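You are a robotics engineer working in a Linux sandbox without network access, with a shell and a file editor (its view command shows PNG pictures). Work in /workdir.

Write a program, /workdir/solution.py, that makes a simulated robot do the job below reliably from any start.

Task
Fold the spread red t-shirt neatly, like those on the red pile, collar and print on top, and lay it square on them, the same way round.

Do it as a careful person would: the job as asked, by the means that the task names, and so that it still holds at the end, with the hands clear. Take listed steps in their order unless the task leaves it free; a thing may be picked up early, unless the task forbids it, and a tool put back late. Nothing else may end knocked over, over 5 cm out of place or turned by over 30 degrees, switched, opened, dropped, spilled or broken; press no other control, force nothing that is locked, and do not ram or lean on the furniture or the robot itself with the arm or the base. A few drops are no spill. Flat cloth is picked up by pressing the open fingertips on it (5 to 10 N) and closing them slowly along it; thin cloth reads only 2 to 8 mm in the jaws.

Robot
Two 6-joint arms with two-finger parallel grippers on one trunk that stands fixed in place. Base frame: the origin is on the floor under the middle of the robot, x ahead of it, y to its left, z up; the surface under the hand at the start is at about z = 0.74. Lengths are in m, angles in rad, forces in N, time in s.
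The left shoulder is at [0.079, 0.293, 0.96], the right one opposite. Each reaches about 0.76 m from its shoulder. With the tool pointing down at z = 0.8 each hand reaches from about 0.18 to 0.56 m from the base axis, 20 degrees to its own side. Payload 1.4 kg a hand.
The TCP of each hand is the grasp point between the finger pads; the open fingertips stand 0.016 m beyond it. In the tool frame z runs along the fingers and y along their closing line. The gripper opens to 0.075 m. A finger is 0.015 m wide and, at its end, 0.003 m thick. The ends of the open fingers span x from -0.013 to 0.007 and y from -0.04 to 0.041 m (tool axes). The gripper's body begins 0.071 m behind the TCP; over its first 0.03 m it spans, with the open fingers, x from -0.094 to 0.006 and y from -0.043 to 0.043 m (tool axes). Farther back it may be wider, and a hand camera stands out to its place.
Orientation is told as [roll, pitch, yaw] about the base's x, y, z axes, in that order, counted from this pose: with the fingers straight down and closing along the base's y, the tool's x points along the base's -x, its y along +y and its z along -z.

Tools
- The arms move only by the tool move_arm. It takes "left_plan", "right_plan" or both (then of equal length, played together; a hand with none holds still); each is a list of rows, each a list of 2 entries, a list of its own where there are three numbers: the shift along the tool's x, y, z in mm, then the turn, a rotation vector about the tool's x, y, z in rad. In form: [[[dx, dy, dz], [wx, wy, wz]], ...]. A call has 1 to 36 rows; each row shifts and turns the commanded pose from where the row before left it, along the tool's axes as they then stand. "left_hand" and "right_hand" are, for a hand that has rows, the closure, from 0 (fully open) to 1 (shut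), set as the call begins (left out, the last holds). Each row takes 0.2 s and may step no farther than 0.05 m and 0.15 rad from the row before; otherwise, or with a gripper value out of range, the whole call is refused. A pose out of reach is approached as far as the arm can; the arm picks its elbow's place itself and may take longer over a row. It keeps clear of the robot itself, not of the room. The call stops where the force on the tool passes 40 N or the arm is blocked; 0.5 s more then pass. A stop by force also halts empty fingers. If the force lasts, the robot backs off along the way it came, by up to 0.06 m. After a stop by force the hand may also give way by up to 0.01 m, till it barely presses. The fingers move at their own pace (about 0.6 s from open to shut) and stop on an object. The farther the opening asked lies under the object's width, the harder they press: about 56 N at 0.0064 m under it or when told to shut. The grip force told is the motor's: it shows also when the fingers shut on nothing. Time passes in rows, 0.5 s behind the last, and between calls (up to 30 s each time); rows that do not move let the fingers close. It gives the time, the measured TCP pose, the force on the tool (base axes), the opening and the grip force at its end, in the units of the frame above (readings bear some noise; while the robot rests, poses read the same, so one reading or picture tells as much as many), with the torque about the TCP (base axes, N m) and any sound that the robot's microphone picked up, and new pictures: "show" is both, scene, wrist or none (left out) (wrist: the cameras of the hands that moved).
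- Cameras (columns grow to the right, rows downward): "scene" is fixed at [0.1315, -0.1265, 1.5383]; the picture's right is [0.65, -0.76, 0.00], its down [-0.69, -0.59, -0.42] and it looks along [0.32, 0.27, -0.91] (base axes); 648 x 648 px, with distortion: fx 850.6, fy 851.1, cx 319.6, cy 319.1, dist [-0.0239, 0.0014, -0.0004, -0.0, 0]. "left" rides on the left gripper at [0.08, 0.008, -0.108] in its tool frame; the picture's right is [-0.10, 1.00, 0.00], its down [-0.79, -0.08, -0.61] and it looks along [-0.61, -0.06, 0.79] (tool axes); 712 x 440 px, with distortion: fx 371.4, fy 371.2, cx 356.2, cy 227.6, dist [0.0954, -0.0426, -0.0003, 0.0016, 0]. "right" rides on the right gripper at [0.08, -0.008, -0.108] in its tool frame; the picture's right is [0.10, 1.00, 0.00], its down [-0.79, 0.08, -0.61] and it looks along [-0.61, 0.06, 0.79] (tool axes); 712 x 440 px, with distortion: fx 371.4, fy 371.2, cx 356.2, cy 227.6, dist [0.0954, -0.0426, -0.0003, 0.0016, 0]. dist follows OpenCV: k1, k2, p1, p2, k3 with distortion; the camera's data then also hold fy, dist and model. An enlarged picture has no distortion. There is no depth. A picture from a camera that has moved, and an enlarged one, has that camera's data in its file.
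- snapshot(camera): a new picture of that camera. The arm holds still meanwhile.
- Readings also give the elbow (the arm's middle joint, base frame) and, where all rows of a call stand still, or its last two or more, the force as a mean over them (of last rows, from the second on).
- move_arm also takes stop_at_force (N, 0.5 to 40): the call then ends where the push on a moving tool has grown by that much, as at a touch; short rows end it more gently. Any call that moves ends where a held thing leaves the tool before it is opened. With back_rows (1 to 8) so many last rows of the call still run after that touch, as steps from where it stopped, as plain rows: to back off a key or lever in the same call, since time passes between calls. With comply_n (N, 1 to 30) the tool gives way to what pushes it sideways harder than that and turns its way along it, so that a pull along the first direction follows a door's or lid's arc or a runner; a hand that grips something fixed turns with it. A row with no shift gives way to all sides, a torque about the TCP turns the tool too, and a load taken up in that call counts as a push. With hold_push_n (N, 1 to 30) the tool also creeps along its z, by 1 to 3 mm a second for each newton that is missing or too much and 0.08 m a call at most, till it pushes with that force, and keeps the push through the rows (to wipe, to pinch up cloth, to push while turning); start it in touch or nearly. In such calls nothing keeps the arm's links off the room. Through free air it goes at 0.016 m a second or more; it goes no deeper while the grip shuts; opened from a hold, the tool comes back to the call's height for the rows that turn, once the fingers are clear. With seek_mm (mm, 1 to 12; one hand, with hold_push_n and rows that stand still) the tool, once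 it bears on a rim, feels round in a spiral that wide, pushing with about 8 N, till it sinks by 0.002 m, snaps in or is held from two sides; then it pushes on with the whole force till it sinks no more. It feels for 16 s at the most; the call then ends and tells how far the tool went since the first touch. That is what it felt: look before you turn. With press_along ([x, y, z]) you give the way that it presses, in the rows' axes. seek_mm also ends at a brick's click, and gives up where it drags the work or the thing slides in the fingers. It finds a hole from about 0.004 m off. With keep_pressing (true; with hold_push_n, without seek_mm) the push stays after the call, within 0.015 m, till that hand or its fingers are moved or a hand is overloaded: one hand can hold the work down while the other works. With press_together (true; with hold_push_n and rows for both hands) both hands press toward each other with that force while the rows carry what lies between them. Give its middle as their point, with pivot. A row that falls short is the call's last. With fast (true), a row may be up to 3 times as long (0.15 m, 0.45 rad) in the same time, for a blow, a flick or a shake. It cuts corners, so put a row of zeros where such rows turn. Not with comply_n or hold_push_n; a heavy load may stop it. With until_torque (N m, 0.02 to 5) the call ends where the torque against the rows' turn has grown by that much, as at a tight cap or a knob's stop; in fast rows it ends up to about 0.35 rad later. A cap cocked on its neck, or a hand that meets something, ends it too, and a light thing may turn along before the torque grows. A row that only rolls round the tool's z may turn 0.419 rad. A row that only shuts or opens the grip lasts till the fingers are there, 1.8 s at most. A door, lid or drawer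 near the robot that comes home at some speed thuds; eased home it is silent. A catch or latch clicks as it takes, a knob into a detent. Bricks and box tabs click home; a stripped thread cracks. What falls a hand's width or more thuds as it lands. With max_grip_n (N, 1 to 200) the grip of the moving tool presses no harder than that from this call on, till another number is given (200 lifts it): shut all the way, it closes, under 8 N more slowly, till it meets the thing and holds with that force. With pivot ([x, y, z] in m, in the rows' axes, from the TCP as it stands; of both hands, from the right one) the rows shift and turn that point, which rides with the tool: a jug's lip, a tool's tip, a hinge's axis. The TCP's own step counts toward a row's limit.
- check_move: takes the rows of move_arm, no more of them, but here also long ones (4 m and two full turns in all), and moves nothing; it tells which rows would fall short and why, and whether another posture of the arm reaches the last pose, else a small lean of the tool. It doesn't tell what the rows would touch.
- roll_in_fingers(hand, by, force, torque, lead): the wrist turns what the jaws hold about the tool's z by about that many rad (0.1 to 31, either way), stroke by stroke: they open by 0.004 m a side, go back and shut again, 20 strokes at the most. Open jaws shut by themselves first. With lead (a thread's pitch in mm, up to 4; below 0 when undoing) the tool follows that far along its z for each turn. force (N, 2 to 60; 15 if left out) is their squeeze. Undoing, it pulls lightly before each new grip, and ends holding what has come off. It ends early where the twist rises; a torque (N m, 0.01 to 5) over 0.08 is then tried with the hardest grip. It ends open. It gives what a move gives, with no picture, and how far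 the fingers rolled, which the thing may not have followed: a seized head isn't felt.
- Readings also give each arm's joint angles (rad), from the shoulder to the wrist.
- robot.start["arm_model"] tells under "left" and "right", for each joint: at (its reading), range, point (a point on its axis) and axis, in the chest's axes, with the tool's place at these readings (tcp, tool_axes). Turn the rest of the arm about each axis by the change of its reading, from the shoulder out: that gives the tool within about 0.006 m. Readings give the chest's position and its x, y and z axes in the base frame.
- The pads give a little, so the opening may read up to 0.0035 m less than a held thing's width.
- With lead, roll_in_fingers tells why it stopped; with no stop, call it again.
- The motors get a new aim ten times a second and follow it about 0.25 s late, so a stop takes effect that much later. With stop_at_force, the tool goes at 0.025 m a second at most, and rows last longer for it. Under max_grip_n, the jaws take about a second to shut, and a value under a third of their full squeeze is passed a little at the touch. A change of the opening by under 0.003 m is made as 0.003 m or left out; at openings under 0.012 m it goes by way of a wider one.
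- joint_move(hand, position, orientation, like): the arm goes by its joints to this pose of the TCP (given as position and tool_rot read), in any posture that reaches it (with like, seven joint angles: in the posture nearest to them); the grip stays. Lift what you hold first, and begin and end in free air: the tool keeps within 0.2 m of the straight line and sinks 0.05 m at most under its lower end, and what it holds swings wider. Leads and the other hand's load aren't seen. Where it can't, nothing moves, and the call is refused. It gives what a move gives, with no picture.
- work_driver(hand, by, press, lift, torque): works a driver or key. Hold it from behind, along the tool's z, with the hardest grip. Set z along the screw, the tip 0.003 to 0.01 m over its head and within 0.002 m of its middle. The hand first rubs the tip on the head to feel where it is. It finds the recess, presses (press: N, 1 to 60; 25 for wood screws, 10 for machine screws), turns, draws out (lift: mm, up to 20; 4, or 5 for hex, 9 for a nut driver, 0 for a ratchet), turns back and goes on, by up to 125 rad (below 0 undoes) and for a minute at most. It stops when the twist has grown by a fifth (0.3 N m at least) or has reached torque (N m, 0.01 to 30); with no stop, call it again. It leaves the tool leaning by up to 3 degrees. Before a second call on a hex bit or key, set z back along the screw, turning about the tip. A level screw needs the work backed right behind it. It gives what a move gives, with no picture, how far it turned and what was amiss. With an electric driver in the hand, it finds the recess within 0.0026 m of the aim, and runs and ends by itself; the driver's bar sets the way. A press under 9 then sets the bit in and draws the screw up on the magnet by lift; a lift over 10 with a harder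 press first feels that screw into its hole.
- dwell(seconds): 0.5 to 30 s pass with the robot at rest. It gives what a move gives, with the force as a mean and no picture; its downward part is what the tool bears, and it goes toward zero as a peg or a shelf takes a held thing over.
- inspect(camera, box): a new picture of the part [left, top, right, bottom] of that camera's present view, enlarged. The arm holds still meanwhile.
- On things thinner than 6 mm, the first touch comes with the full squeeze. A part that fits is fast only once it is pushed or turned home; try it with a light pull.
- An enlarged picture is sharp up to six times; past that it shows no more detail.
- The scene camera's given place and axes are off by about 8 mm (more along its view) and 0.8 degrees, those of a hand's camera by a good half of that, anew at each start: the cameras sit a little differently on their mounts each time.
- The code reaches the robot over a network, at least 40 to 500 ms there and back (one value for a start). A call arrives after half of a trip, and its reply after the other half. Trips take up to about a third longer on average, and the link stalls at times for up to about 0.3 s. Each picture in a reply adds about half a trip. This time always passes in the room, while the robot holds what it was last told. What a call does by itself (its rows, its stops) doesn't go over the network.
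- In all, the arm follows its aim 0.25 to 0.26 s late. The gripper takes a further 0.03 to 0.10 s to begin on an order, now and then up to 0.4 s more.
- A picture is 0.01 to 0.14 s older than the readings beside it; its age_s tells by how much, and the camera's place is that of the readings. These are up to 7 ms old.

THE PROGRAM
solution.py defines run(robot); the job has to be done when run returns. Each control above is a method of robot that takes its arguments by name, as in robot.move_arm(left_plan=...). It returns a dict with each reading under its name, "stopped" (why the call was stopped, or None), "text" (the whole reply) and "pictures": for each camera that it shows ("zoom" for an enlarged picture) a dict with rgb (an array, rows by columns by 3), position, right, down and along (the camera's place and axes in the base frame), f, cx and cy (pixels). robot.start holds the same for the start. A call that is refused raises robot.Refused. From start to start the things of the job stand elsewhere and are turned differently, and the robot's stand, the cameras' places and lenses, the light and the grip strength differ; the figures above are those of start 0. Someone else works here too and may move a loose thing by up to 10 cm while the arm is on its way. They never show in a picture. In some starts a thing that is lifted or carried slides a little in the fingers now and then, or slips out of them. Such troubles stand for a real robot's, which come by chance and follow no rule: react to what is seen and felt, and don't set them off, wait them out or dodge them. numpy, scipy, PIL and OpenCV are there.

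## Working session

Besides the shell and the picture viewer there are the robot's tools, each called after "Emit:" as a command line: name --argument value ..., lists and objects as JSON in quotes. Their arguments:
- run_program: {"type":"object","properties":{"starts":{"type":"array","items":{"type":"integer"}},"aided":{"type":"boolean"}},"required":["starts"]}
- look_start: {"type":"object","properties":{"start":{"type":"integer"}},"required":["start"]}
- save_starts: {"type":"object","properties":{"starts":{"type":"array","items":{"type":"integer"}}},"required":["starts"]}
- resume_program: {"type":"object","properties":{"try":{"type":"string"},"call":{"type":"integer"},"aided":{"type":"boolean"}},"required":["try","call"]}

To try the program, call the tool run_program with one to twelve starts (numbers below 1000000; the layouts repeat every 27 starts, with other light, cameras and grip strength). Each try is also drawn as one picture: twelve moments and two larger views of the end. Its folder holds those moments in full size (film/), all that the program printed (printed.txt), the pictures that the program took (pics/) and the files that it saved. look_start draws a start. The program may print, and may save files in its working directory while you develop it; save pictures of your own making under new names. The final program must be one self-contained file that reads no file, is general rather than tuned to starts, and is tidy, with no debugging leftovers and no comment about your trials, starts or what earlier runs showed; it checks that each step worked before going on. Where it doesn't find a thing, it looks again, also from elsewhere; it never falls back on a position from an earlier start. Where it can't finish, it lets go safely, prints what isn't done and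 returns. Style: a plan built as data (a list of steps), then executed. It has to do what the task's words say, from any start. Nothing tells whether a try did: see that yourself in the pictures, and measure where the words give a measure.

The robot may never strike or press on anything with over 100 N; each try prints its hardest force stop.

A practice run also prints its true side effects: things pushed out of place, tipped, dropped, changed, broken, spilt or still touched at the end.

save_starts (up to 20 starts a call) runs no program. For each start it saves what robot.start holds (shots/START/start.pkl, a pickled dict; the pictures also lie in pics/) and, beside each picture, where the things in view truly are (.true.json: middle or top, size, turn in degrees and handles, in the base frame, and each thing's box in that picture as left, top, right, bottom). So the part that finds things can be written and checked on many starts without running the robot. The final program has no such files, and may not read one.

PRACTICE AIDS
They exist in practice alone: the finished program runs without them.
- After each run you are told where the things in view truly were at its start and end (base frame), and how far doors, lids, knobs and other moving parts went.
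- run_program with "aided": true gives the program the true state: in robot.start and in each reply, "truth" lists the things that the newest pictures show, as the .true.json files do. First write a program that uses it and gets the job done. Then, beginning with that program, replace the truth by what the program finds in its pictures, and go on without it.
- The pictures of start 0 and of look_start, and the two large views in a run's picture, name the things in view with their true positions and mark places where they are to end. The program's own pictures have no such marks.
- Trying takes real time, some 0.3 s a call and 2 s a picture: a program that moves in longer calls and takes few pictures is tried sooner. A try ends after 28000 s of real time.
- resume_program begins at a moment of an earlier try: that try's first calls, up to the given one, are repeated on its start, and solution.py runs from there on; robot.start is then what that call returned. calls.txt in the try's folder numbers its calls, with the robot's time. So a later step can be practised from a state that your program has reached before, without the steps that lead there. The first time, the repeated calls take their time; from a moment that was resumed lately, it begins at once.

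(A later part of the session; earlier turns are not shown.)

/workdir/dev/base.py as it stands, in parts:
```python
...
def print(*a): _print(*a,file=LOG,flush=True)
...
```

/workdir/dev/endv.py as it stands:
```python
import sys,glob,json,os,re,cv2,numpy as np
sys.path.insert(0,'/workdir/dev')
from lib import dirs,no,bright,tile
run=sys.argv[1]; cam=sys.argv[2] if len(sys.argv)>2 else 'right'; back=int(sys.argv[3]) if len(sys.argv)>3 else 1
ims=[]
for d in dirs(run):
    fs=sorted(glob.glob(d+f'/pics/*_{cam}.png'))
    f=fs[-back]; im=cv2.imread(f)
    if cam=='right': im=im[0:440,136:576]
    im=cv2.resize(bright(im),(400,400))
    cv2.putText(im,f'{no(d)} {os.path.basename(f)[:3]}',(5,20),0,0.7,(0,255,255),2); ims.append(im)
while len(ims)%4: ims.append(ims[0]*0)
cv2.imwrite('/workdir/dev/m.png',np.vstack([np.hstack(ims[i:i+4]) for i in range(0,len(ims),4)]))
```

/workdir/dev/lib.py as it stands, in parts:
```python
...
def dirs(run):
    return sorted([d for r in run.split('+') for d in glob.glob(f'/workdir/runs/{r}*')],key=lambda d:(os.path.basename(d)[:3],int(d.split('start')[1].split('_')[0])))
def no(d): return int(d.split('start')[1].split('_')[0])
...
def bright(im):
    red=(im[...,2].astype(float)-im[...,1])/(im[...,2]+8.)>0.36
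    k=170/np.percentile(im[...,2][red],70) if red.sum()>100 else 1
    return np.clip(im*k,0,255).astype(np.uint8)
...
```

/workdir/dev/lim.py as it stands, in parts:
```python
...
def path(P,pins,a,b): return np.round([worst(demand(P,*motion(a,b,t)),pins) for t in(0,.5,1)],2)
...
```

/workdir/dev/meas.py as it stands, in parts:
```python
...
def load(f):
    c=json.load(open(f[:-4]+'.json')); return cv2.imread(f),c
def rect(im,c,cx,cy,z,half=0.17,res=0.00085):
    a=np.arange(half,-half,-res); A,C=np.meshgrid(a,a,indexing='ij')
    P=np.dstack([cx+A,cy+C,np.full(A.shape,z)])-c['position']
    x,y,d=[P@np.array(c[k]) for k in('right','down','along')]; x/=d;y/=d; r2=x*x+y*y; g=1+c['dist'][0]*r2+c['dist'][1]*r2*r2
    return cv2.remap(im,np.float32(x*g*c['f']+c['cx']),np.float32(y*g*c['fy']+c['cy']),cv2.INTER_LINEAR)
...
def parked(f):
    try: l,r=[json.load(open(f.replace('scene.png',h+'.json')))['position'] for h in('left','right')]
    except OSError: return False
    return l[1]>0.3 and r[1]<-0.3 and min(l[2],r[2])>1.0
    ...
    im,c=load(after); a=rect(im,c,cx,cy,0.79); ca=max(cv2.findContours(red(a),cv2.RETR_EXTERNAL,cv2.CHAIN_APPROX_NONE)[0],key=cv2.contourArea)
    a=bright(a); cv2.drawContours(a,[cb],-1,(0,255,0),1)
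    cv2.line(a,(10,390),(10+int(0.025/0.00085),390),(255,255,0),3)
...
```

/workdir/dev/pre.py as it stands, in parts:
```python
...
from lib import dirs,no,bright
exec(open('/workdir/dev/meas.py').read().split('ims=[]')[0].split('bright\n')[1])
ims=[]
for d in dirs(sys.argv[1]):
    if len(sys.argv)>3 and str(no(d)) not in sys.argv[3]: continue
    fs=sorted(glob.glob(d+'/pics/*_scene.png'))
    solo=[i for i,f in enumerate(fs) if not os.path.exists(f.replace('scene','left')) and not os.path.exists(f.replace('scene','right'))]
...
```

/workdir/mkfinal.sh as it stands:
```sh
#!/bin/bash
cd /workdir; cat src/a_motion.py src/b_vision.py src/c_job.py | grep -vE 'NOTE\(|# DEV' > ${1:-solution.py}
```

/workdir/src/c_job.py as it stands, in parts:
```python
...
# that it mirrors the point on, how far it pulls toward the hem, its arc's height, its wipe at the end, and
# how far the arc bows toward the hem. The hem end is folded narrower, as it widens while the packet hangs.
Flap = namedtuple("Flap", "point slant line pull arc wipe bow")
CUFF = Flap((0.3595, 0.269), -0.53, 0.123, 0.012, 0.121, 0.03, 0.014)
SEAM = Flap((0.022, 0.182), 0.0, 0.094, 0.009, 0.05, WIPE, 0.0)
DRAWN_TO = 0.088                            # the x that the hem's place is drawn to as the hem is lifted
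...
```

View /workdir/dev/m.png

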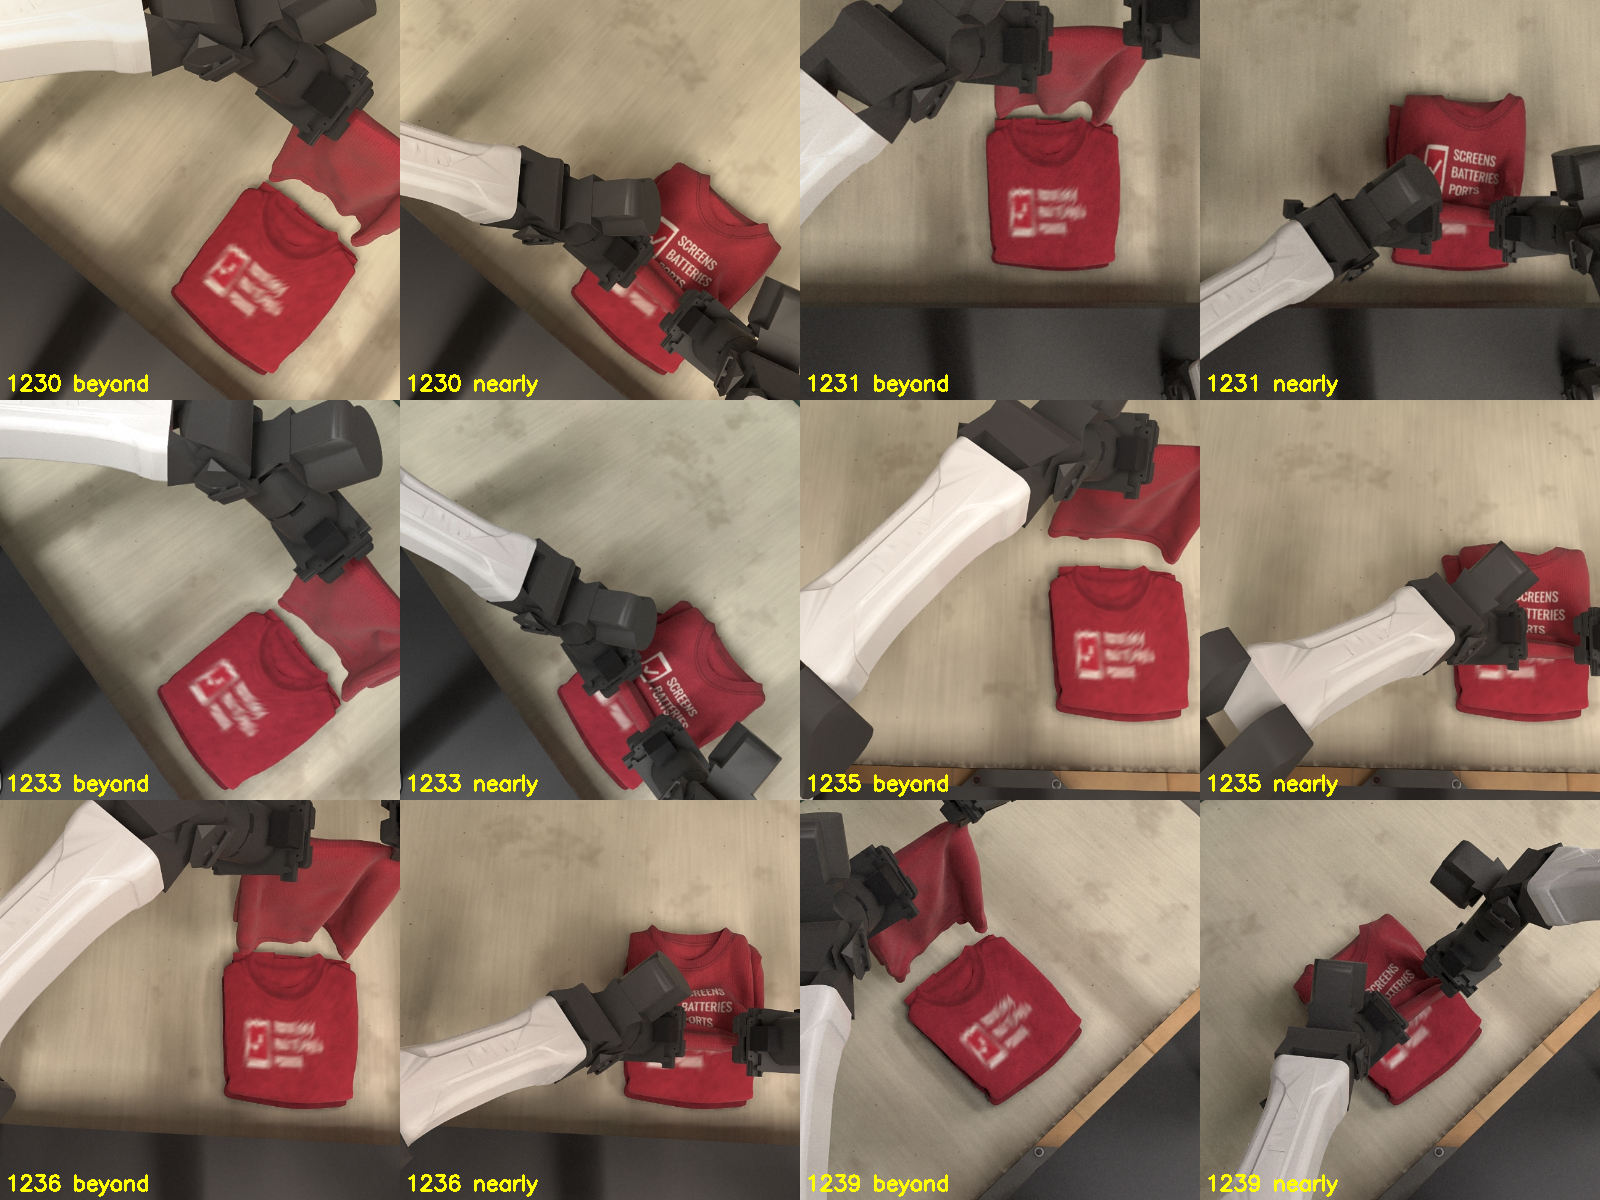

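```bash
cd /workdir; sed -i "s/    if len(sys.argv)>3 and str/    if 'Could' in open(d+'\/printed.txt').read(): continue\n    if len(sys.argv)>3 and str/" dev/pre.py; python3 dev/pre.py 042 table; cat > dev/seq.py <<'E'
import sys,glob,json,os,re,cv2,numpy as np
sys.path.insert(0,'/workdir/dev')
from lib import dirs,no,bright
exec(open('/workdir/dev/meas.py').read().split('ims=[]')[0].split('bright\n')[1])
ims=[]
for d in dirs(sys.argv[1]):
    if str(no(d)) not in sys.argv[2]: continue
    fs=sorted(glob.glob(d+'/pics/*_scene.png'))
    solo=[i for i,f in enumerate(fs) if not os.path.exists(f.replace('scene','left')) and not os.path.exists(f.replace('scene','right'))]
    P=[f for f in fs[:solo[-1]] if parked(f)]
    for f,(x,y,h) in zip(P[-7:-3],((0.5,-0.04,0.3),(0.47,-0.04,0.19),(0.4,0.04,0.19),(0.33,0.14,0.19))):
        im,c=load(f); a=bright(rect(im,c,x,y,0.752,h,h/200))[:400,:400]
        cv2.putText(a,f'{no(d)} {os.path.basename(f)[:3]}',(5,20),0,0.7,(0,255,255),2); ims.append(a)
cv2.imwrite('/workdir/dev/m.png',np.vstack([np.hstack(ims[i:i+4]) for i in range(0,len(ims),4)]))
E
python3 dev/seq.py 043 1254,1257,1263
```

```text
(no output)
```

View /workdir/dev/table.png

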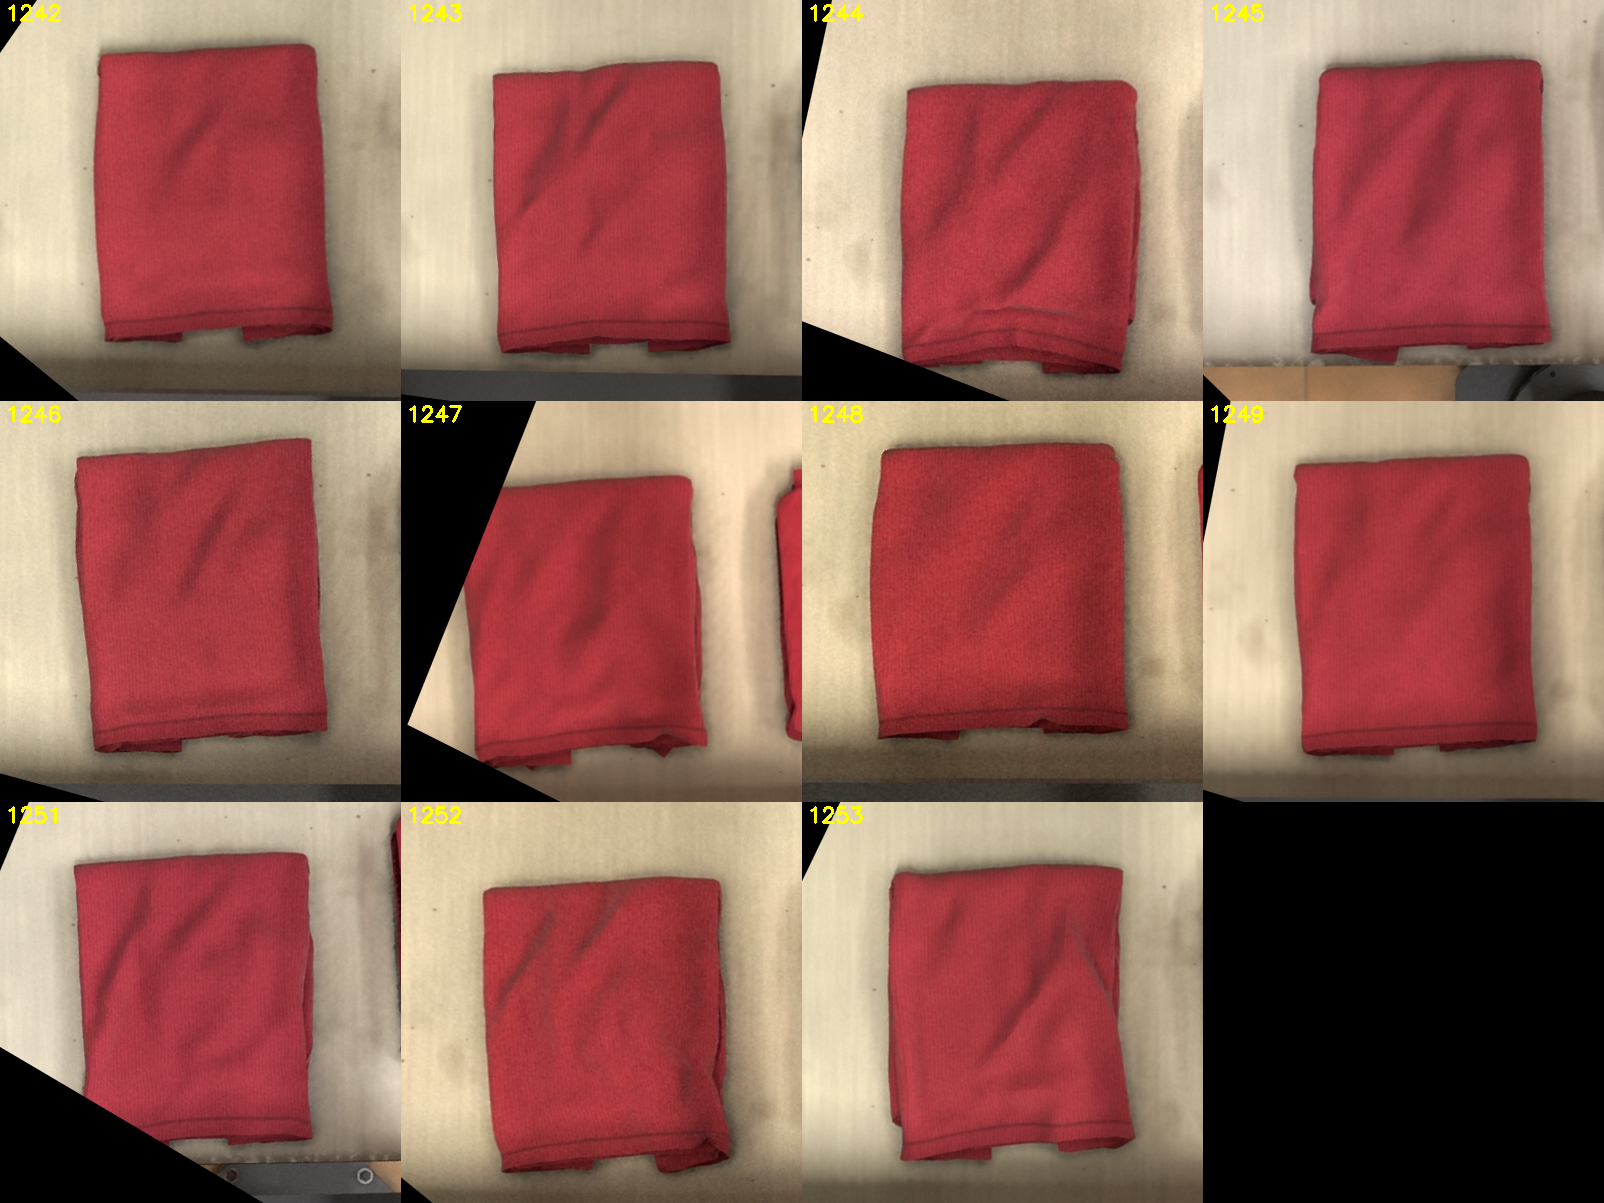

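View /workdir/dev/m.png

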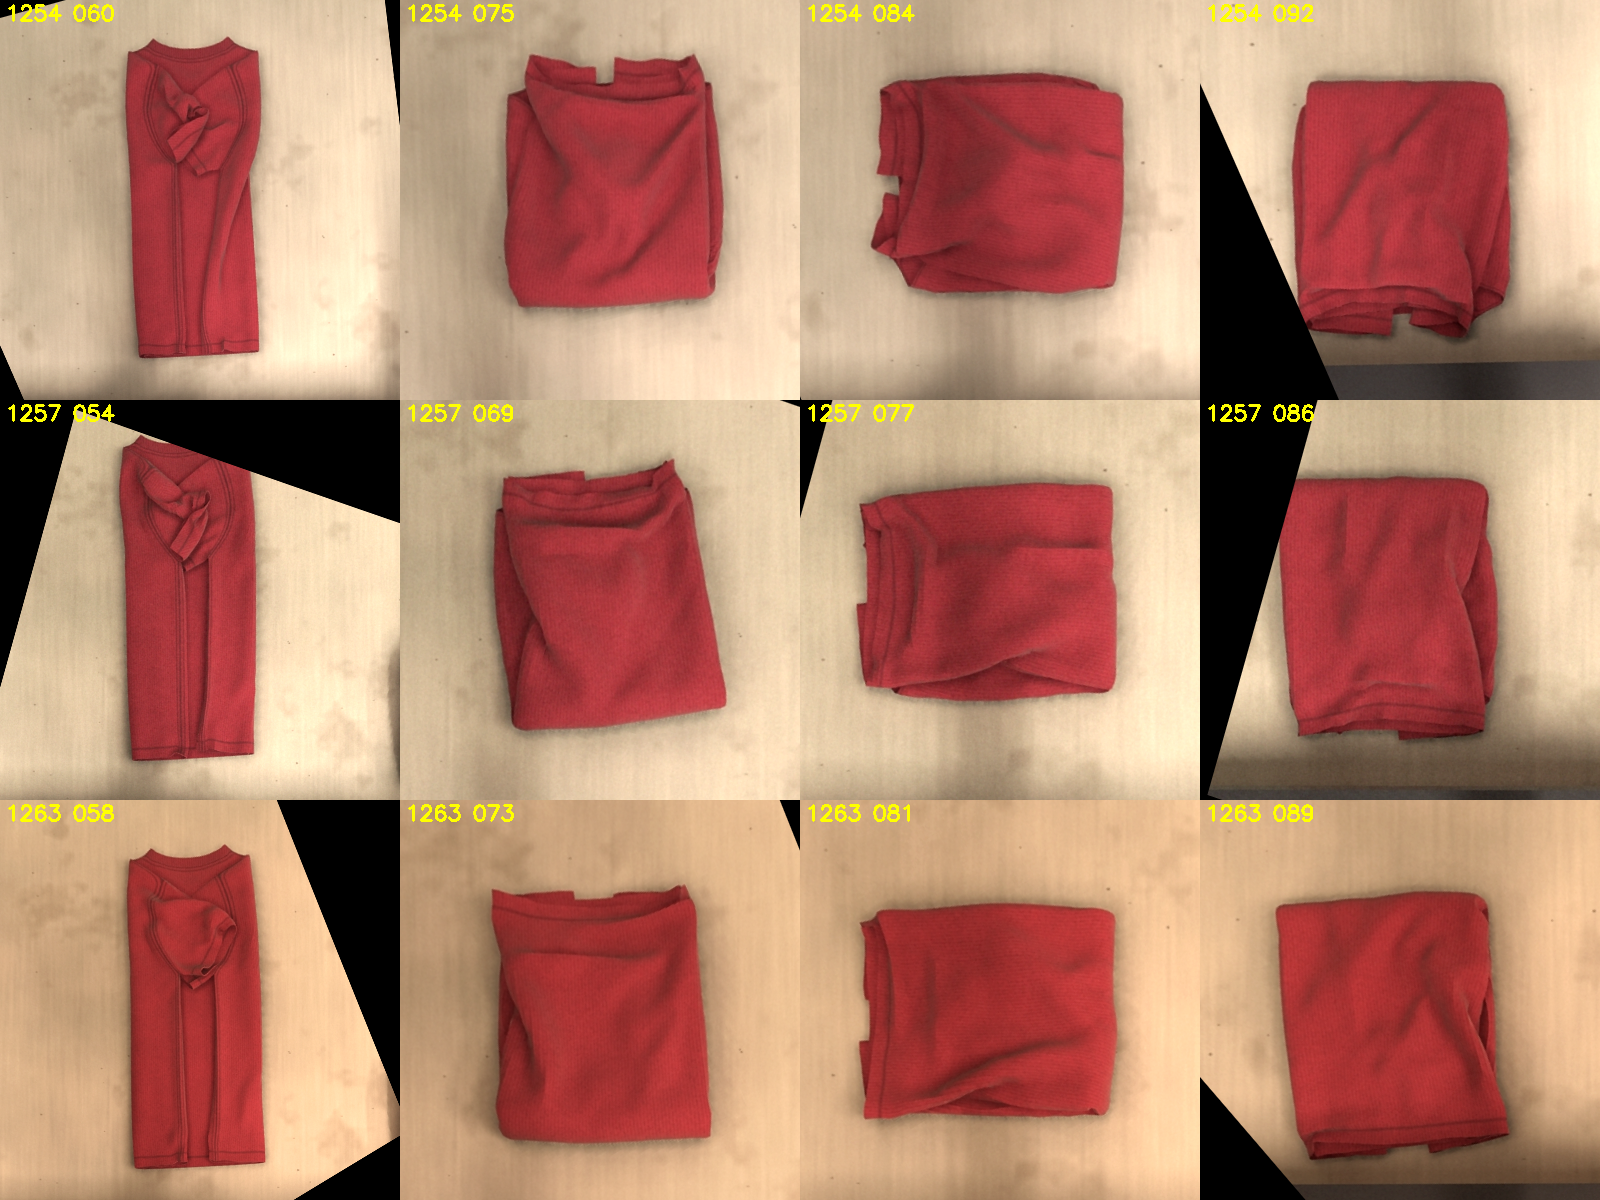

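```bash
cd /workdir; sed -i 's/-0.53, 0.123,/-0.53, 0.122,/; s/0.0, 0.094,/0.0, 0.098,/; s/ The hem end is folded narrower, as it widens while the packet hangs.$//' src/c_job.py; ./mkfinal.sh; diff dev/final_043.py solution.py; cp solution.py dev/final_044.py; python3 -B -c "import solution"
```

```text
1062c1062
< # how far the arc bows toward the hem. The hem end is folded narrower, as it widens while the packet hangs.
---
> # how far the arc bows toward the hem.
1064,1065c1064,1065
< CUFF = Flap((0.3595, 0.269), -0.53, 0.123, 0.012, 0.121, 0.03, 0.014)
< SEAM = Flap((0.022, 0.182), 0.0, 0.094, 0.009, 0.05, WIPE, 0.0)
---
> CUFF = Flap((0.3595, 0.269), -0.53, 0.122, 0.012, 0.121, 0.03, 0.014)
> SEAM = Flap((0.022, 0.182), 0.0, 0.098, 0.009, 0.05, WIPE, 0.0)
```

Emit:
run_program --starts '[1265,1266,1267,1268,1269,1270,1271,1272,1273,1274,1275,1276]'

```text
start 1265: the program ran to its end; ended at 268 s after 110 calls; force stops 0; side effects: none; picture: runs/044_start1265/film.png
truly, at the start (base frame, m): small red t-shirt middle [0.485, 0.035, 0.742], its own corners (two of the hem, then the upper outer ends) [[0.217, -0.134, 0.742], [0.235, 0.23, 0.743], [0.625, 0.303, 0.743], [0.598, -0.245, 0.743]], the middle of its top edge [0.709, 0.024, 0.742], 100% lying open; folded red t-shirt middle [0.332, -0.461, 0.771], turned -89.0 degrees; folded red t-shirt middle [0.329, -0.458, 0.75], turned -91.0 degrees
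truly, at the end (base frame, m): small red t-shirt middle [0.33, -0.456, 0.792], its own corners (two of the hem, then the upper outer ends) [[0.465, -0.409, 0.786], [0.458, -0.52, 0.796], [0.349, -0.416, 0.797], [0.362, -0.504, 0.795]], the middle of its top edge [0.441, -0.454, 0.789], 28% lying open; folded red t-shirt middle [0.336, -0.462, 0.771], turned -89.0 degrees; folded red t-shirt middle [0.332, -0.462, 0.75], turned -91.0 degrees

start 1266: the program ran to its end; ended at 297 s after 117 calls; force stops 0; side effects: none; picture: runs/044_start1266/film.png
truly, at the start (base frame, m): small red t-shirt middle [0.529, -0.121, 0.742], its own corners (two of the hem, then the upper outer ends) [[0.284, -0.323, 0.742], [0.256, 0.041, 0.743], [0.634, 0.163, 0.743], [0.677, -0.384, 0.743]], the middle of its top edge [0.752, -0.103, 0.742], 100% lying open; folded red t-shirt middle [0.382, -0.561, 0.771], turned -89.0 degrees; folded red t-shirt middle [0.379, -0.558, 0.75], turned -91.0 degrees
truly, at the end (base frame, m): small red t-shirt middle [0.392, -0.559, 0.794], its own corners (two of the hem, then the upper outer ends) [[0.519, -0.505, 0.787], [0.515, -0.625, 0.788], [0.425, -0.512, 0.791], [0.414, -0.606, 0.797]], the middle of its top edge [0.506, -0.578, 0.788], 27% lying open; folded red t-shirt middle [0.398, -0.559, 0.75], turned -92.0 degrees

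start 1267: the program ran to its end; ended at 301 s after 118 calls; force stops 0; side effects: none; picture: runs/044_start1267/film.png
truly, at the start (base frame, m): small red t-shirt middle [0.488, -0.076, 0.742], its own corners (two of the hem, then the upper outer ends) [[0.233, -0.265, 0.742], [0.223, 0.099, 0.743], [0.607, 0.202, 0.743], [0.622, -0.347, 0.743]], the middle of its top edge [0.712, -0.07, 0.742], 100% lying open; folded red t-shirt middle [0.332, -0.561, 0.771], turned -89.0 degrees; folded red t-shirt middle [0.329, -0.558, 0.75], turned -91.0 degrees
truly, at the end (base frame, m): small red t-shirt middle [0.343, -0.56, 0.795], its own corners (two of the hem, then the upper outer ends) [[0.473, -0.51, 0.79], [0.466, -0.604, 0.79], [0.365, -0.529, 0.799], [0.368, -0.607, 0.804]], the middle of its top edge [0.461, -0.584, 0.792], 26% lying open; folded red t-shirt middle [0.356, -0.555, 0.771], turned -89.0 degrees; folded red t-shirt middle [0.353, -0.558, 0.75], turned -91.0 degrees

start 1268: the program ran to its end; ended at 331 s after 117 calls; force stops 0; side effects: none; picture: runs/044_start1268/film.png
truly, at the start (base frame, m): small red t-shirt middle [0.463, 0.093, 0.742], its own corners (two of the hem, then the upper outer ends) [[0.197, -0.081, 0.742], [0.21, 0.283, 0.743], [0.599, 0.363, 0.743], [0.581, -0.186, 0.743]], the middle of its top edge [0.687, 0.085, 0.742], 100% lying open; folded red t-shirt middle [0.332, -0.411, 0.771], turned -89.0 degrees; folded red t-shirt middle [0.329, -0.408, 0.75], turned -91.0 degrees
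truly, at the end (base frame, m): small red t-shirt middle [0.342, -0.398, 0.795], its own corners (two of the hem, then the upper outer ends) [[0.464, -0.365, 0.789], [0.461, -0.469, 0.786], [0.373, -0.355, 0.792], [0.368, -0.436, 0.803]], the middle of its top edge [0.46, -0.395, 0.789], 26% lying open; folded red t-shirt middle [0.349, -0.404, 0.771], turned -90.0 degrees; folded red t-shirt middle [0.345, -0.404, 0.75], turned -92.0 degrees

start 1269: the program ran to its end; ended at 341 s after 116 calls; force stops 0; side effects: none; picture: runs/044_start1269/film.png
truly, at the start (base frame, m): small red t-shirt middle [0.491, 0.054, 0.742], its own corners (two of the hem, then the upper outer ends) [[0.21, -0.093, 0.742], [0.257, 0.268, 0.743], [0.653, 0.309, 0.743], [0.581, -0.235, 0.743]], the middle of its top edge [0.713, 0.024, 0.742], 100% lying open; folded red t-shirt middle [0.332, -0.411, 0.771], turned -89.0 degrees; folded red t-shirt middle [0.329, -0.408, 0.75], turned -91.0 degrees
truly, at the end (base frame, m): small red t-shirt middle [0.34, -0.415, 0.793], its own corners (two of the hem, then the upper outer ends) [[0.462, -0.352, 0.789], [0.457, -0.452, 0.79], [0.376, -0.38, 0.794], [0.356, -0.47, 0.801]], the middle of its top edge [0.461, -0.423, 0.788], 27% lying open; folded red t-shirt middle [0.345, -0.415, 0.771], turned -91.0 degrees; folded red t-shirt middle [0.341, -0.416, 0.75], turned -92.0 degrees

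start 1270: the program ran to its end; ended at 298 s after 116 calls; force stops 0; side effects: none; picture: runs/044_start1270/film.png
truly, at the start (base frame, m): small red t-shirt middle [0.467, 0.059, 0.742], its own corners (two of the hem, then the upper outer ends) [[0.246, -0.17, 0.742], [0.177, 0.189, 0.743], [0.54, 0.352, 0.743], [0.643, -0.187, 0.743]], the middle of its top edge [0.687, 0.101, 0.742], 100% lying open; folded red t-shirt middle [0.332, -0.411, 0.771], turned -89.0 degrees; folded red t-shirt middle [0.329, -0.408, 0.75], turned -91.0 degrees
truly, at the end (base frame, m): small red t-shirt middle [0.343, -0.405, 0.796], its own corners (two of the hem, then the upper outer ends) [[0.457, -0.36, 0.785], [0.466, -0.463, 0.786], [0.385, -0.384, 0.793], [0.37, -0.437, 0.815]], the middle of its top edge [0.459, -0.423, 0.788], 26% lying open; folded red t-shirt middle [0.352, -0.409, 0.771], turned -91.0 degrees; folded red t-shirt middle [0.348, -0.41, 0.75], turned -92.0 degrees

start 1271: the program ran to its end; ended at 306 s after 119 calls; force stops 0; side effects: none; picture: runs/044_start1271/film.png
truly, at the start (base frame, m): small red t-shirt middle [0.49, 0.011, 0.742], its own corners (two of the hem, then the upper outer ends) [[0.242, -0.186, 0.742], [0.22, 0.178, 0.743], [0.6, 0.293, 0.743], [0.633, -0.255, 0.743]], the middle of its top edge [0.714, 0.025, 0.742], 100% lying open; folded red t-shirt middle [0.332, -0.461, 0.771], turned -89.0 degrees; folded red t-shirt middle [0.329, -0.458, 0.75], turned -91.0 degrees
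truly, at the end (base frame, m): small red t-shirt middle [0.337, -0.45, 0.794], its own corners (two of the hem, then the upper outer ends) [[0.459, -0.391, 0.788], [0.464, -0.51, 0.788], [0.368, -0.425, 0.789], [0.356, -0.485, 0.798]], the middle of its top edge [0.45, -0.451, 0.786], 27% lying open

start 1272: the program ran to its end; ended at 278 s after 116 calls; force stops 0; side effects: none; picture: runs/044_start1272/film.png
truly, at the start (base frame, m): small red t-shirt middle [0.467, 0.096, 0.742], its own corners (two of the hem, then the upper outer ends) [[0.216, -0.098, 0.742], [0.199, 0.267, 0.743], [0.581, 0.376, 0.743], [0.606, -0.172, 0.743]], the middle of its top edge [0.691, 0.106, 0.742], 100% lying open; folded red t-shirt middle [0.382, -0.411, 0.771], turned -89.0 degrees; folded red t-shirt middle [0.379, -0.408, 0.75], turned -91.0 degrees
truly, at the end (base frame, m): small red t-shirt middle [0.379, -0.411, 0.792], its own corners (two of the hem, then the upper outer ends) [[0.506, -0.378, 0.794], [0.514, -0.484, 0.784], [0.412, -0.365, 0.791], [0.405, -0.448, 0.8]], the middle of its top edge [0.489, -0.418, 0.788], 28% lying open; folded red t-shirt middle [0.381, -0.411, 0.75], turned -92.0 degrees

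start 1273: the program ran to its end; ended at 270 s after 115 calls; force stops 0; side effects: none; picture: runs/044_start1273/film.png
truly, at the start (base frame, m): small red t-shirt middle [0.486, 0.088, 0.742], its own corners (two of the hem, then the upper outer ends) [[0.179, 0.008, 0.742], [0.307, 0.349, 0.743], [0.702, 0.3, 0.743], [0.509, -0.214, 0.743]], the middle of its top edge [0.696, 0.009, 0.742], 100% lying open; folded red t-shirt middle [0.332, -0.411, 0.771], turned -89.0 degrees; folded red t-shirt middle [0.329, -0.408, 0.75], turned -91.0 degrees
truly, at the end (base frame, m): small red t-shirt middle [0.333, -0.402, 0.795], its own corners (two of the hem, then the upper outer ends) [[0.461, -0.333, 0.788], [0.455, -0.463, 0.787], [0.37, -0.377, 0.787], [0.364, -0.431, 0.8]], the middle of its top edge [0.446, -0.413, 0.789], 28% lying open; folded red t-shirt middle [0.339, -0.404, 0.771], turned -90.0 degrees; folded red t-shirt middle [0.335, -0.404, 0.75], turned -92.0 degrees

start 1274: the program ran to its end; ended at 290 s after 115 calls; force stops 0; side effects: none; picture: runs/044_start1274/film.png
truly, at the start (base frame, m): small red t-shirt middle [0.456, -0.009, 0.742], its own corners (two of the hem, then the upper outer ends) [[0.228, -0.23, 0.742], [0.171, 0.13, 0.743], [0.538, 0.282, 0.743], [0.624, -0.26, 0.743]], the middle of its top edge [0.677, 0.027, 0.742], 100% lying open; folded red t-shirt middle [0.332, -0.511, 0.771], turned -89.0 degrees; folded red t-shirt middle [0.329, -0.508, 0.75], turned -91.0 degrees
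truly, at the end (base frame, m): small red t-shirt middle [0.326, -0.51, 0.795], its own corners (two of the hem, then the upper outer ends) [[0.456, -0.452, 0.787], [0.445, -0.587, 0.789], [0.355, -0.463, 0.791], [0.329, -0.555, 0.811]], the middle of its top edge [0.442, -0.507, 0.79], 27% lying open

start 1275: the program ran to its end; ended at 320 s after 117 calls; force stops 0; side effects: none; picture: runs/044_start1275/film.png
truly, at the start (base frame, m): small red t-shirt middle [0.481, 0.003, 0.742], its own corners (two of the hem, then the upper outer ends) [[0.243, -0.207, 0.742], [0.203, 0.155, 0.743], [0.577, 0.29, 0.743], [0.638, -0.256, 0.743]], the middle of its top edge [0.704, 0.028, 0.742], 100% lying open; folded red t-shirt middle [0.332, -0.461, 0.771], turned -89.0 degrees; folded red t-shirt middle [0.329, -0.458, 0.75], turned -91.0 degrees
truly, at the end (base frame, m): small red t-shirt middle [0.338, -0.455, 0.796], its own corners (two of the hem, then the upper outer ends) [[0.464, -0.371, 0.789], [0.435, -0.527, 0.796], [0.395, -0.444, 0.796], [0.372, -0.501, 0.818]], the middle of its top edge [0.452, -0.455, 0.789], 26% lying open; folded red t-shirt middle [0.348, -0.461, 0.771], turned -90.0 degrees; folded red t-shirt middle [0.344, -0.462, 0.75], turned -92.0 degrees

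start 1276: the program ran to its end; ended at 313 s after 115 calls; force stops 0; side effects: none; picture: runs/044_start1276/film.png
truly, at the start (base frame, m): small red t-shirt middle [0.454, -0.003, 0.742], its own corners (two of the hem, then the upper outer ends) [[0.221, -0.218, 0.742], [0.172, 0.143, 0.743], [0.544, 0.286, 0.743], [0.616, -0.258, 0.743]], the middle of its top edge [0.676, 0.027, 0.742], 100% lying open; folded red t-shirt middle [0.332, -0.461, 0.771], turned -89.0 degrees; folded red t-shirt middle [0.329, -0.458, 0.75], turned -91.0 degrees
truly, at the end (base frame, m): small red t-shirt middle [0.347, -0.46, 0.794], its own corners (two of the hem, then the upper outer ends) [[0.472, -0.385, 0.79], [0.475, -0.533, 0.79], [0.385, -0.434, 0.793], [0.372, -0.501, 0.8]], the middle of its top edge [0.463, -0.475, 0.789], 27% lying open; folded red t-shirt middle [0.351, -0.459, 0.771], turned -91.0 degrees; folded red t-shirt middle [0.348, -0.461, 0.75], turned -92.0 degrees
```

```bash
cd /workdir; cat runs/044_*/printed.txt; python3 dev/meas.py 044; cp dev/m.png dev/m1.png; python3 dev/endv.py 044 right 1
```

```text
1265 094_scene.png 112_scene.png [235. 206.] [219. 247.]
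1266 104_scene.png 122_scene.png [243. 207.] [208. 257.]
1267 106_scene.png 123_scene.png [237. 204.] [213. 246.]
1268 106_scene.png 124_scene.png [236. 205.] [212. 246.]
1269 107_scene.png 124_scene.png [243. 218.] [228. 261.]
1270 103_scene.png 121_scene.png [235. 209.] [242. 211.]
1271 105_scene.png 123_scene.png [241. 210.] [245. 226.]
1272 102_scene.png 120_scene.png [253. 221.] [268. 239.]
1273 101_scene.png 118_scene.png [237. 205.] [221. 245.]
1274 102_scene.png 119_scene.png [241. 207.] [242. 211.]
1275 105_scene.png 123_scene.png [238. 207.] [224. 244.]
1276 103_scene.png 120_scene.png [243. 210.] [258. 226.]
```

View /workdir/dev/m1.png

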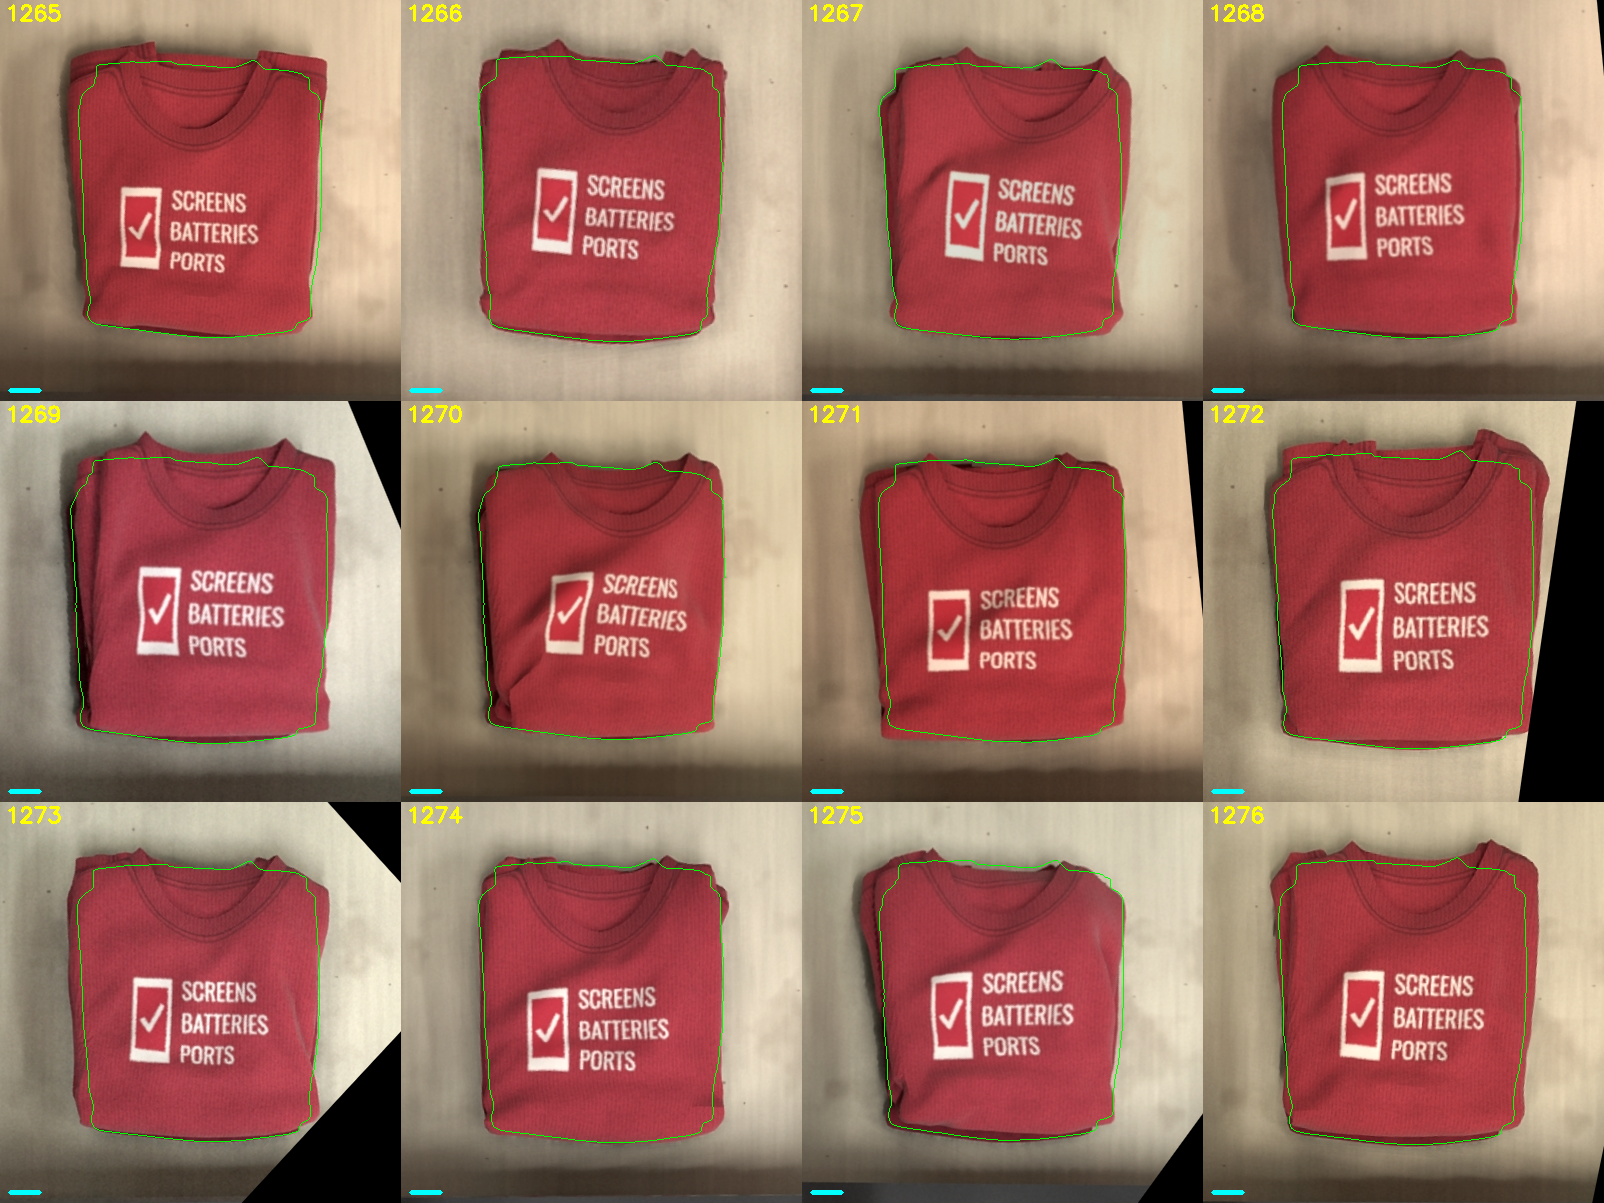

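View /workdir/dev/m.png

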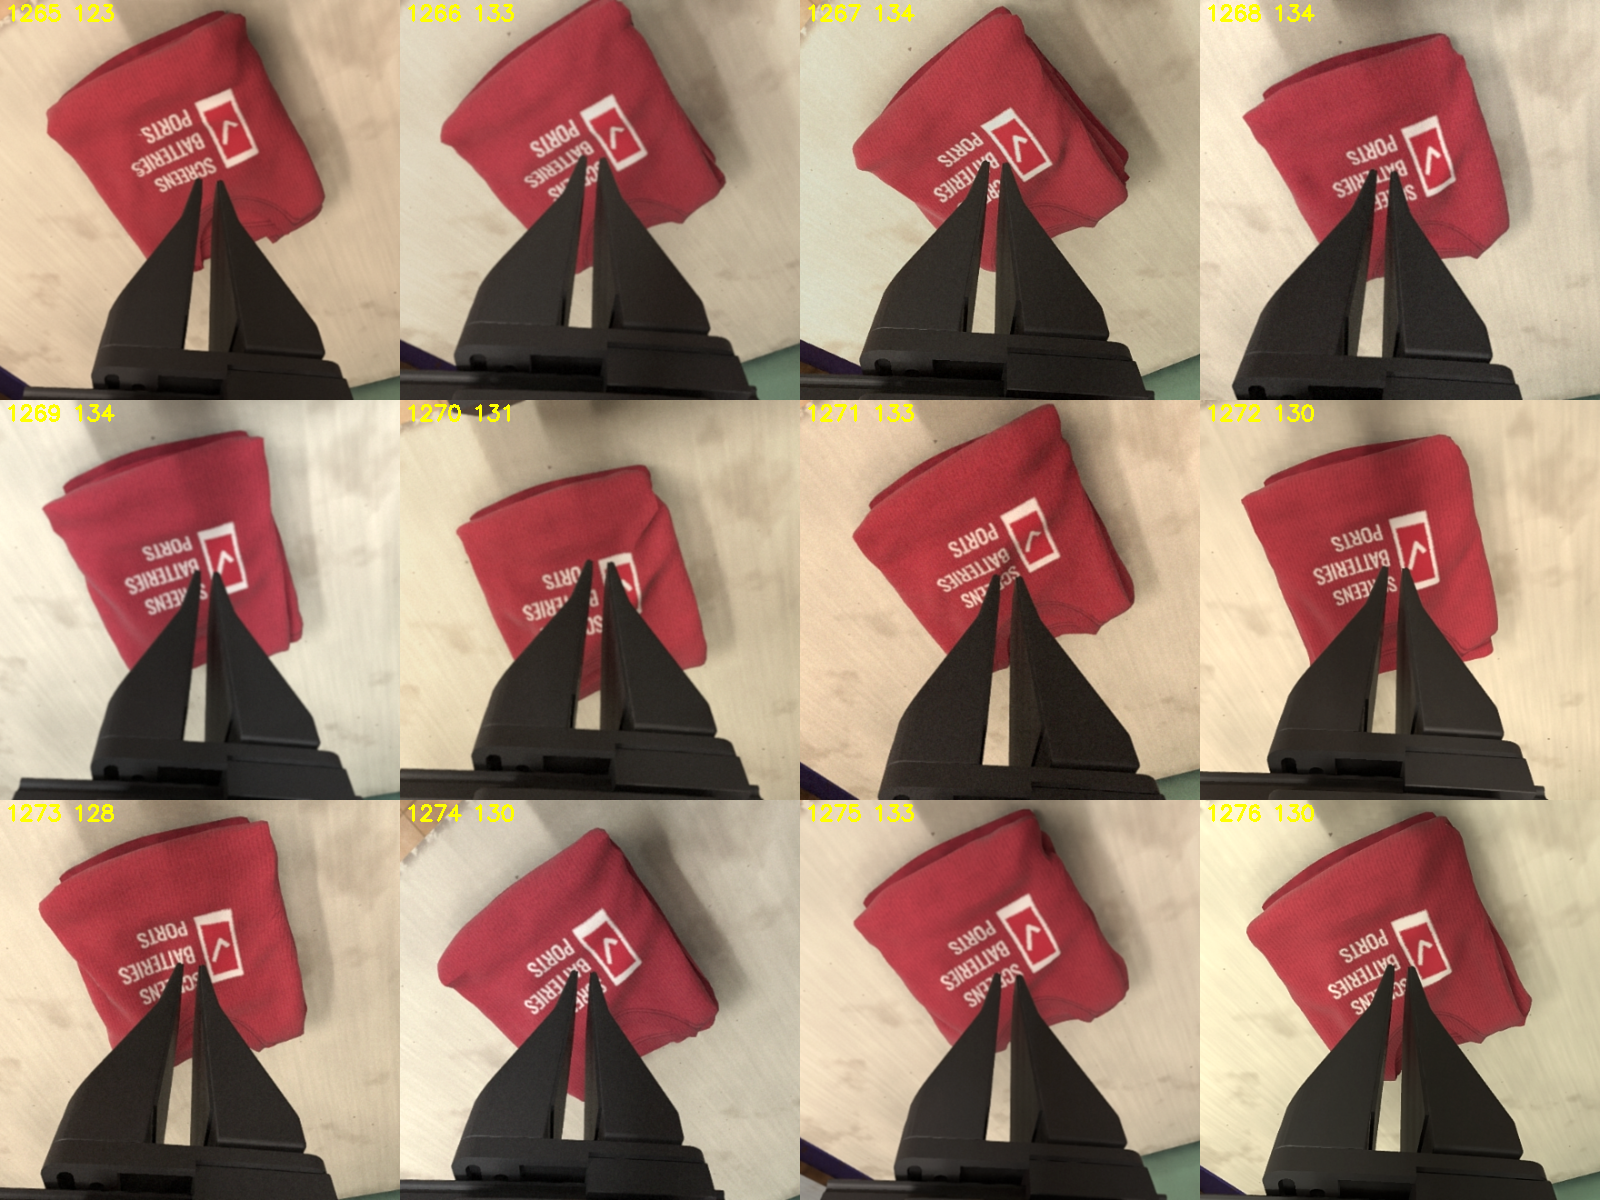

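```bash
cd /workdir; python3 - <<'E'
s=open('dev/meas.py').read()
s=s.replace("    a=bright(a);","""    k=0.85*239/max(cv2.minAreaRect(cb)[1])/0.85
    A=cv2.drawContours(np.zeros((400,400),np.uint8),[ca],-1,1,-1); B=cv2.drawContours(np.zeros((400,400),np.uint8),[cb],-1,1,-1)
    def ext(M):
        r,c=np.nonzero(M); return np.array([-r.min(),r.max(),-c.min(),c.max()])
    def med(M):
        r,c=np.nonzero(M); cols=range(c.min()+20,c.max()-20); rows=range(r.min()+20,r.max()-20)
        return np.array([-np.median([M[:,j].argmax() for j in cols]),np.median([399-M[::-1,j].argmax() for j in cols]),-np.median([M[i].argmax() for i in rows]),np.median([399-M[i,::-1].argmax() for i in rows])])
    print('   past the pile (far,near,left,right) mm',np.round((ext(A)-ext(B))*k),' past its own median edge',np.round((ext(A)-med(A))*k),' pile itself',np.round((ext(B)-med(B))*k))
    a=bright(a);""")
open('dev/meas2.py','w').write(s)
E
python3 dev/meas2.py 044; grep -h "truth end" runs/041_*/log.txt | grep -oE "'top_z': [0-9.]+" | tr '\n' ' '; echo; grep -h -A1 "\* look" runs/041_start1230/log.txt | grep -oE "top [0-9.]+" | tr '\n' ' '
```

```text
   past the pile (far,near,left,right) mm [16. -1.  9.  3.]  past its own median edge [9. 2. 5. 8.]  pile itself [3. 3. 4. 1.]
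1265 094_scene.png 112_scene.png [235. 206.] [219. 247.]
   past the pile (far,near,left,right) mm [13.  2. -2.  3.]  past its own median edge [12.  4.  2.  3.]  pile itself [4. 3. 3. 3.]
1266 104_scene.png 122_scene.png [243. 207.] [208. 257.]
   past the pile (far,near,left,right) mm [ 9.  0. -1.  8.]  past its own median edge [13.  3.  6.  6.]  pile itself [6. 3. 6. 3.]
1267 106_scene.png 123_scene.png [237. 204.] [213. 246.]
   past the pile (far,near,left,right) mm [12.  0.  9. -3.]  past its own median edge [11.  3.  4.  2.]  pile itself [3. 3. 3. 2.]
1268 106_scene.png 124_scene.png [236. 205.] [212. 246.]
   past the pile (far,near,left,right) mm [20. -1.  3.  6.]  past its own median edge [14.  3.  6.  3.]  pile itself [3. 3. 5. 1.]
1269 107_scene.png 124_scene.png [243. 218.] [228. 261.]
   past the pile (far,near,left,right) mm [ 8. -1.  3. -1.]  past its own median edge [10.  3.  6.  2.]  pile itself [3. 3. 4. 2.]
1270 103_scene.png 121_scene.png [235. 209.] [242. 211.]
   past the pile (far,near,left,right) mm [ 4. -1. 15.  1.]  past its own median edge [9. 1. 8. 2.]  pile itself [4. 3. 3. 2.]
1271 105_scene.png 123_scene.png [241. 210.] [245. 226.]
   past the pile (far,near,left,right) mm [16.  1.  2. 12.]  past its own median edge [11.  4.  6.  9.]  pile itself [6. 3. 5. 2.]
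1272 102_scene.png 120_scene.png [253. 221.] [268. 239.]
   past the pile (far,near,left,right) mm [10.  0.  8.  8.]  past its own median edge [12.  4.  3. 10.]  pile itself [5. 3. 5. 3.]
1273 101_scene.png 118_scene.png [237. 205.] [221. 245.]
   past the pile (far,near,left,right) mm [ 1.  0. -1.  3.]  past its own median edge [7. 2. 2. 6.]  pile itself [6. 3. 5. 3.]
1274 102_scene.png 119_scene.png [241. 207.] [242. 211.]
   past the pile (far,near,left,right) mm [ 9.  1. 16.  0.]  past its own median edge [15.  4. 14.  6.]  pile itself [3. 3. 4. 1.]
1275 105_scene.png 123_scene.png [238. 207.] [224. 244.]
   past the pile (far,near,left,right) mm [13.  1.  6.  9.]  past its own median edge [10.  4.  9.  3.]  pile itself [5. 3. 4. 2.]
1276 103_scene.png 120_scene.png [243. 210.] [258. 226.]
'top_z': 0.818 'top_z': 0.816 'top_z': 0.813 'top_z': 0.816 'top_z': 0.814 'top_z': 0.816 'top_z': 0.816 'top_z': 0.819 'top_z': 0.821 'top_z': 0.823 'top_z': 0.814 'top_z': 0.819 
top 0.773 top 0.773 top 0.785 top 0.779 top 0.779 top 0.776 top 0.775 top 0.775 
```

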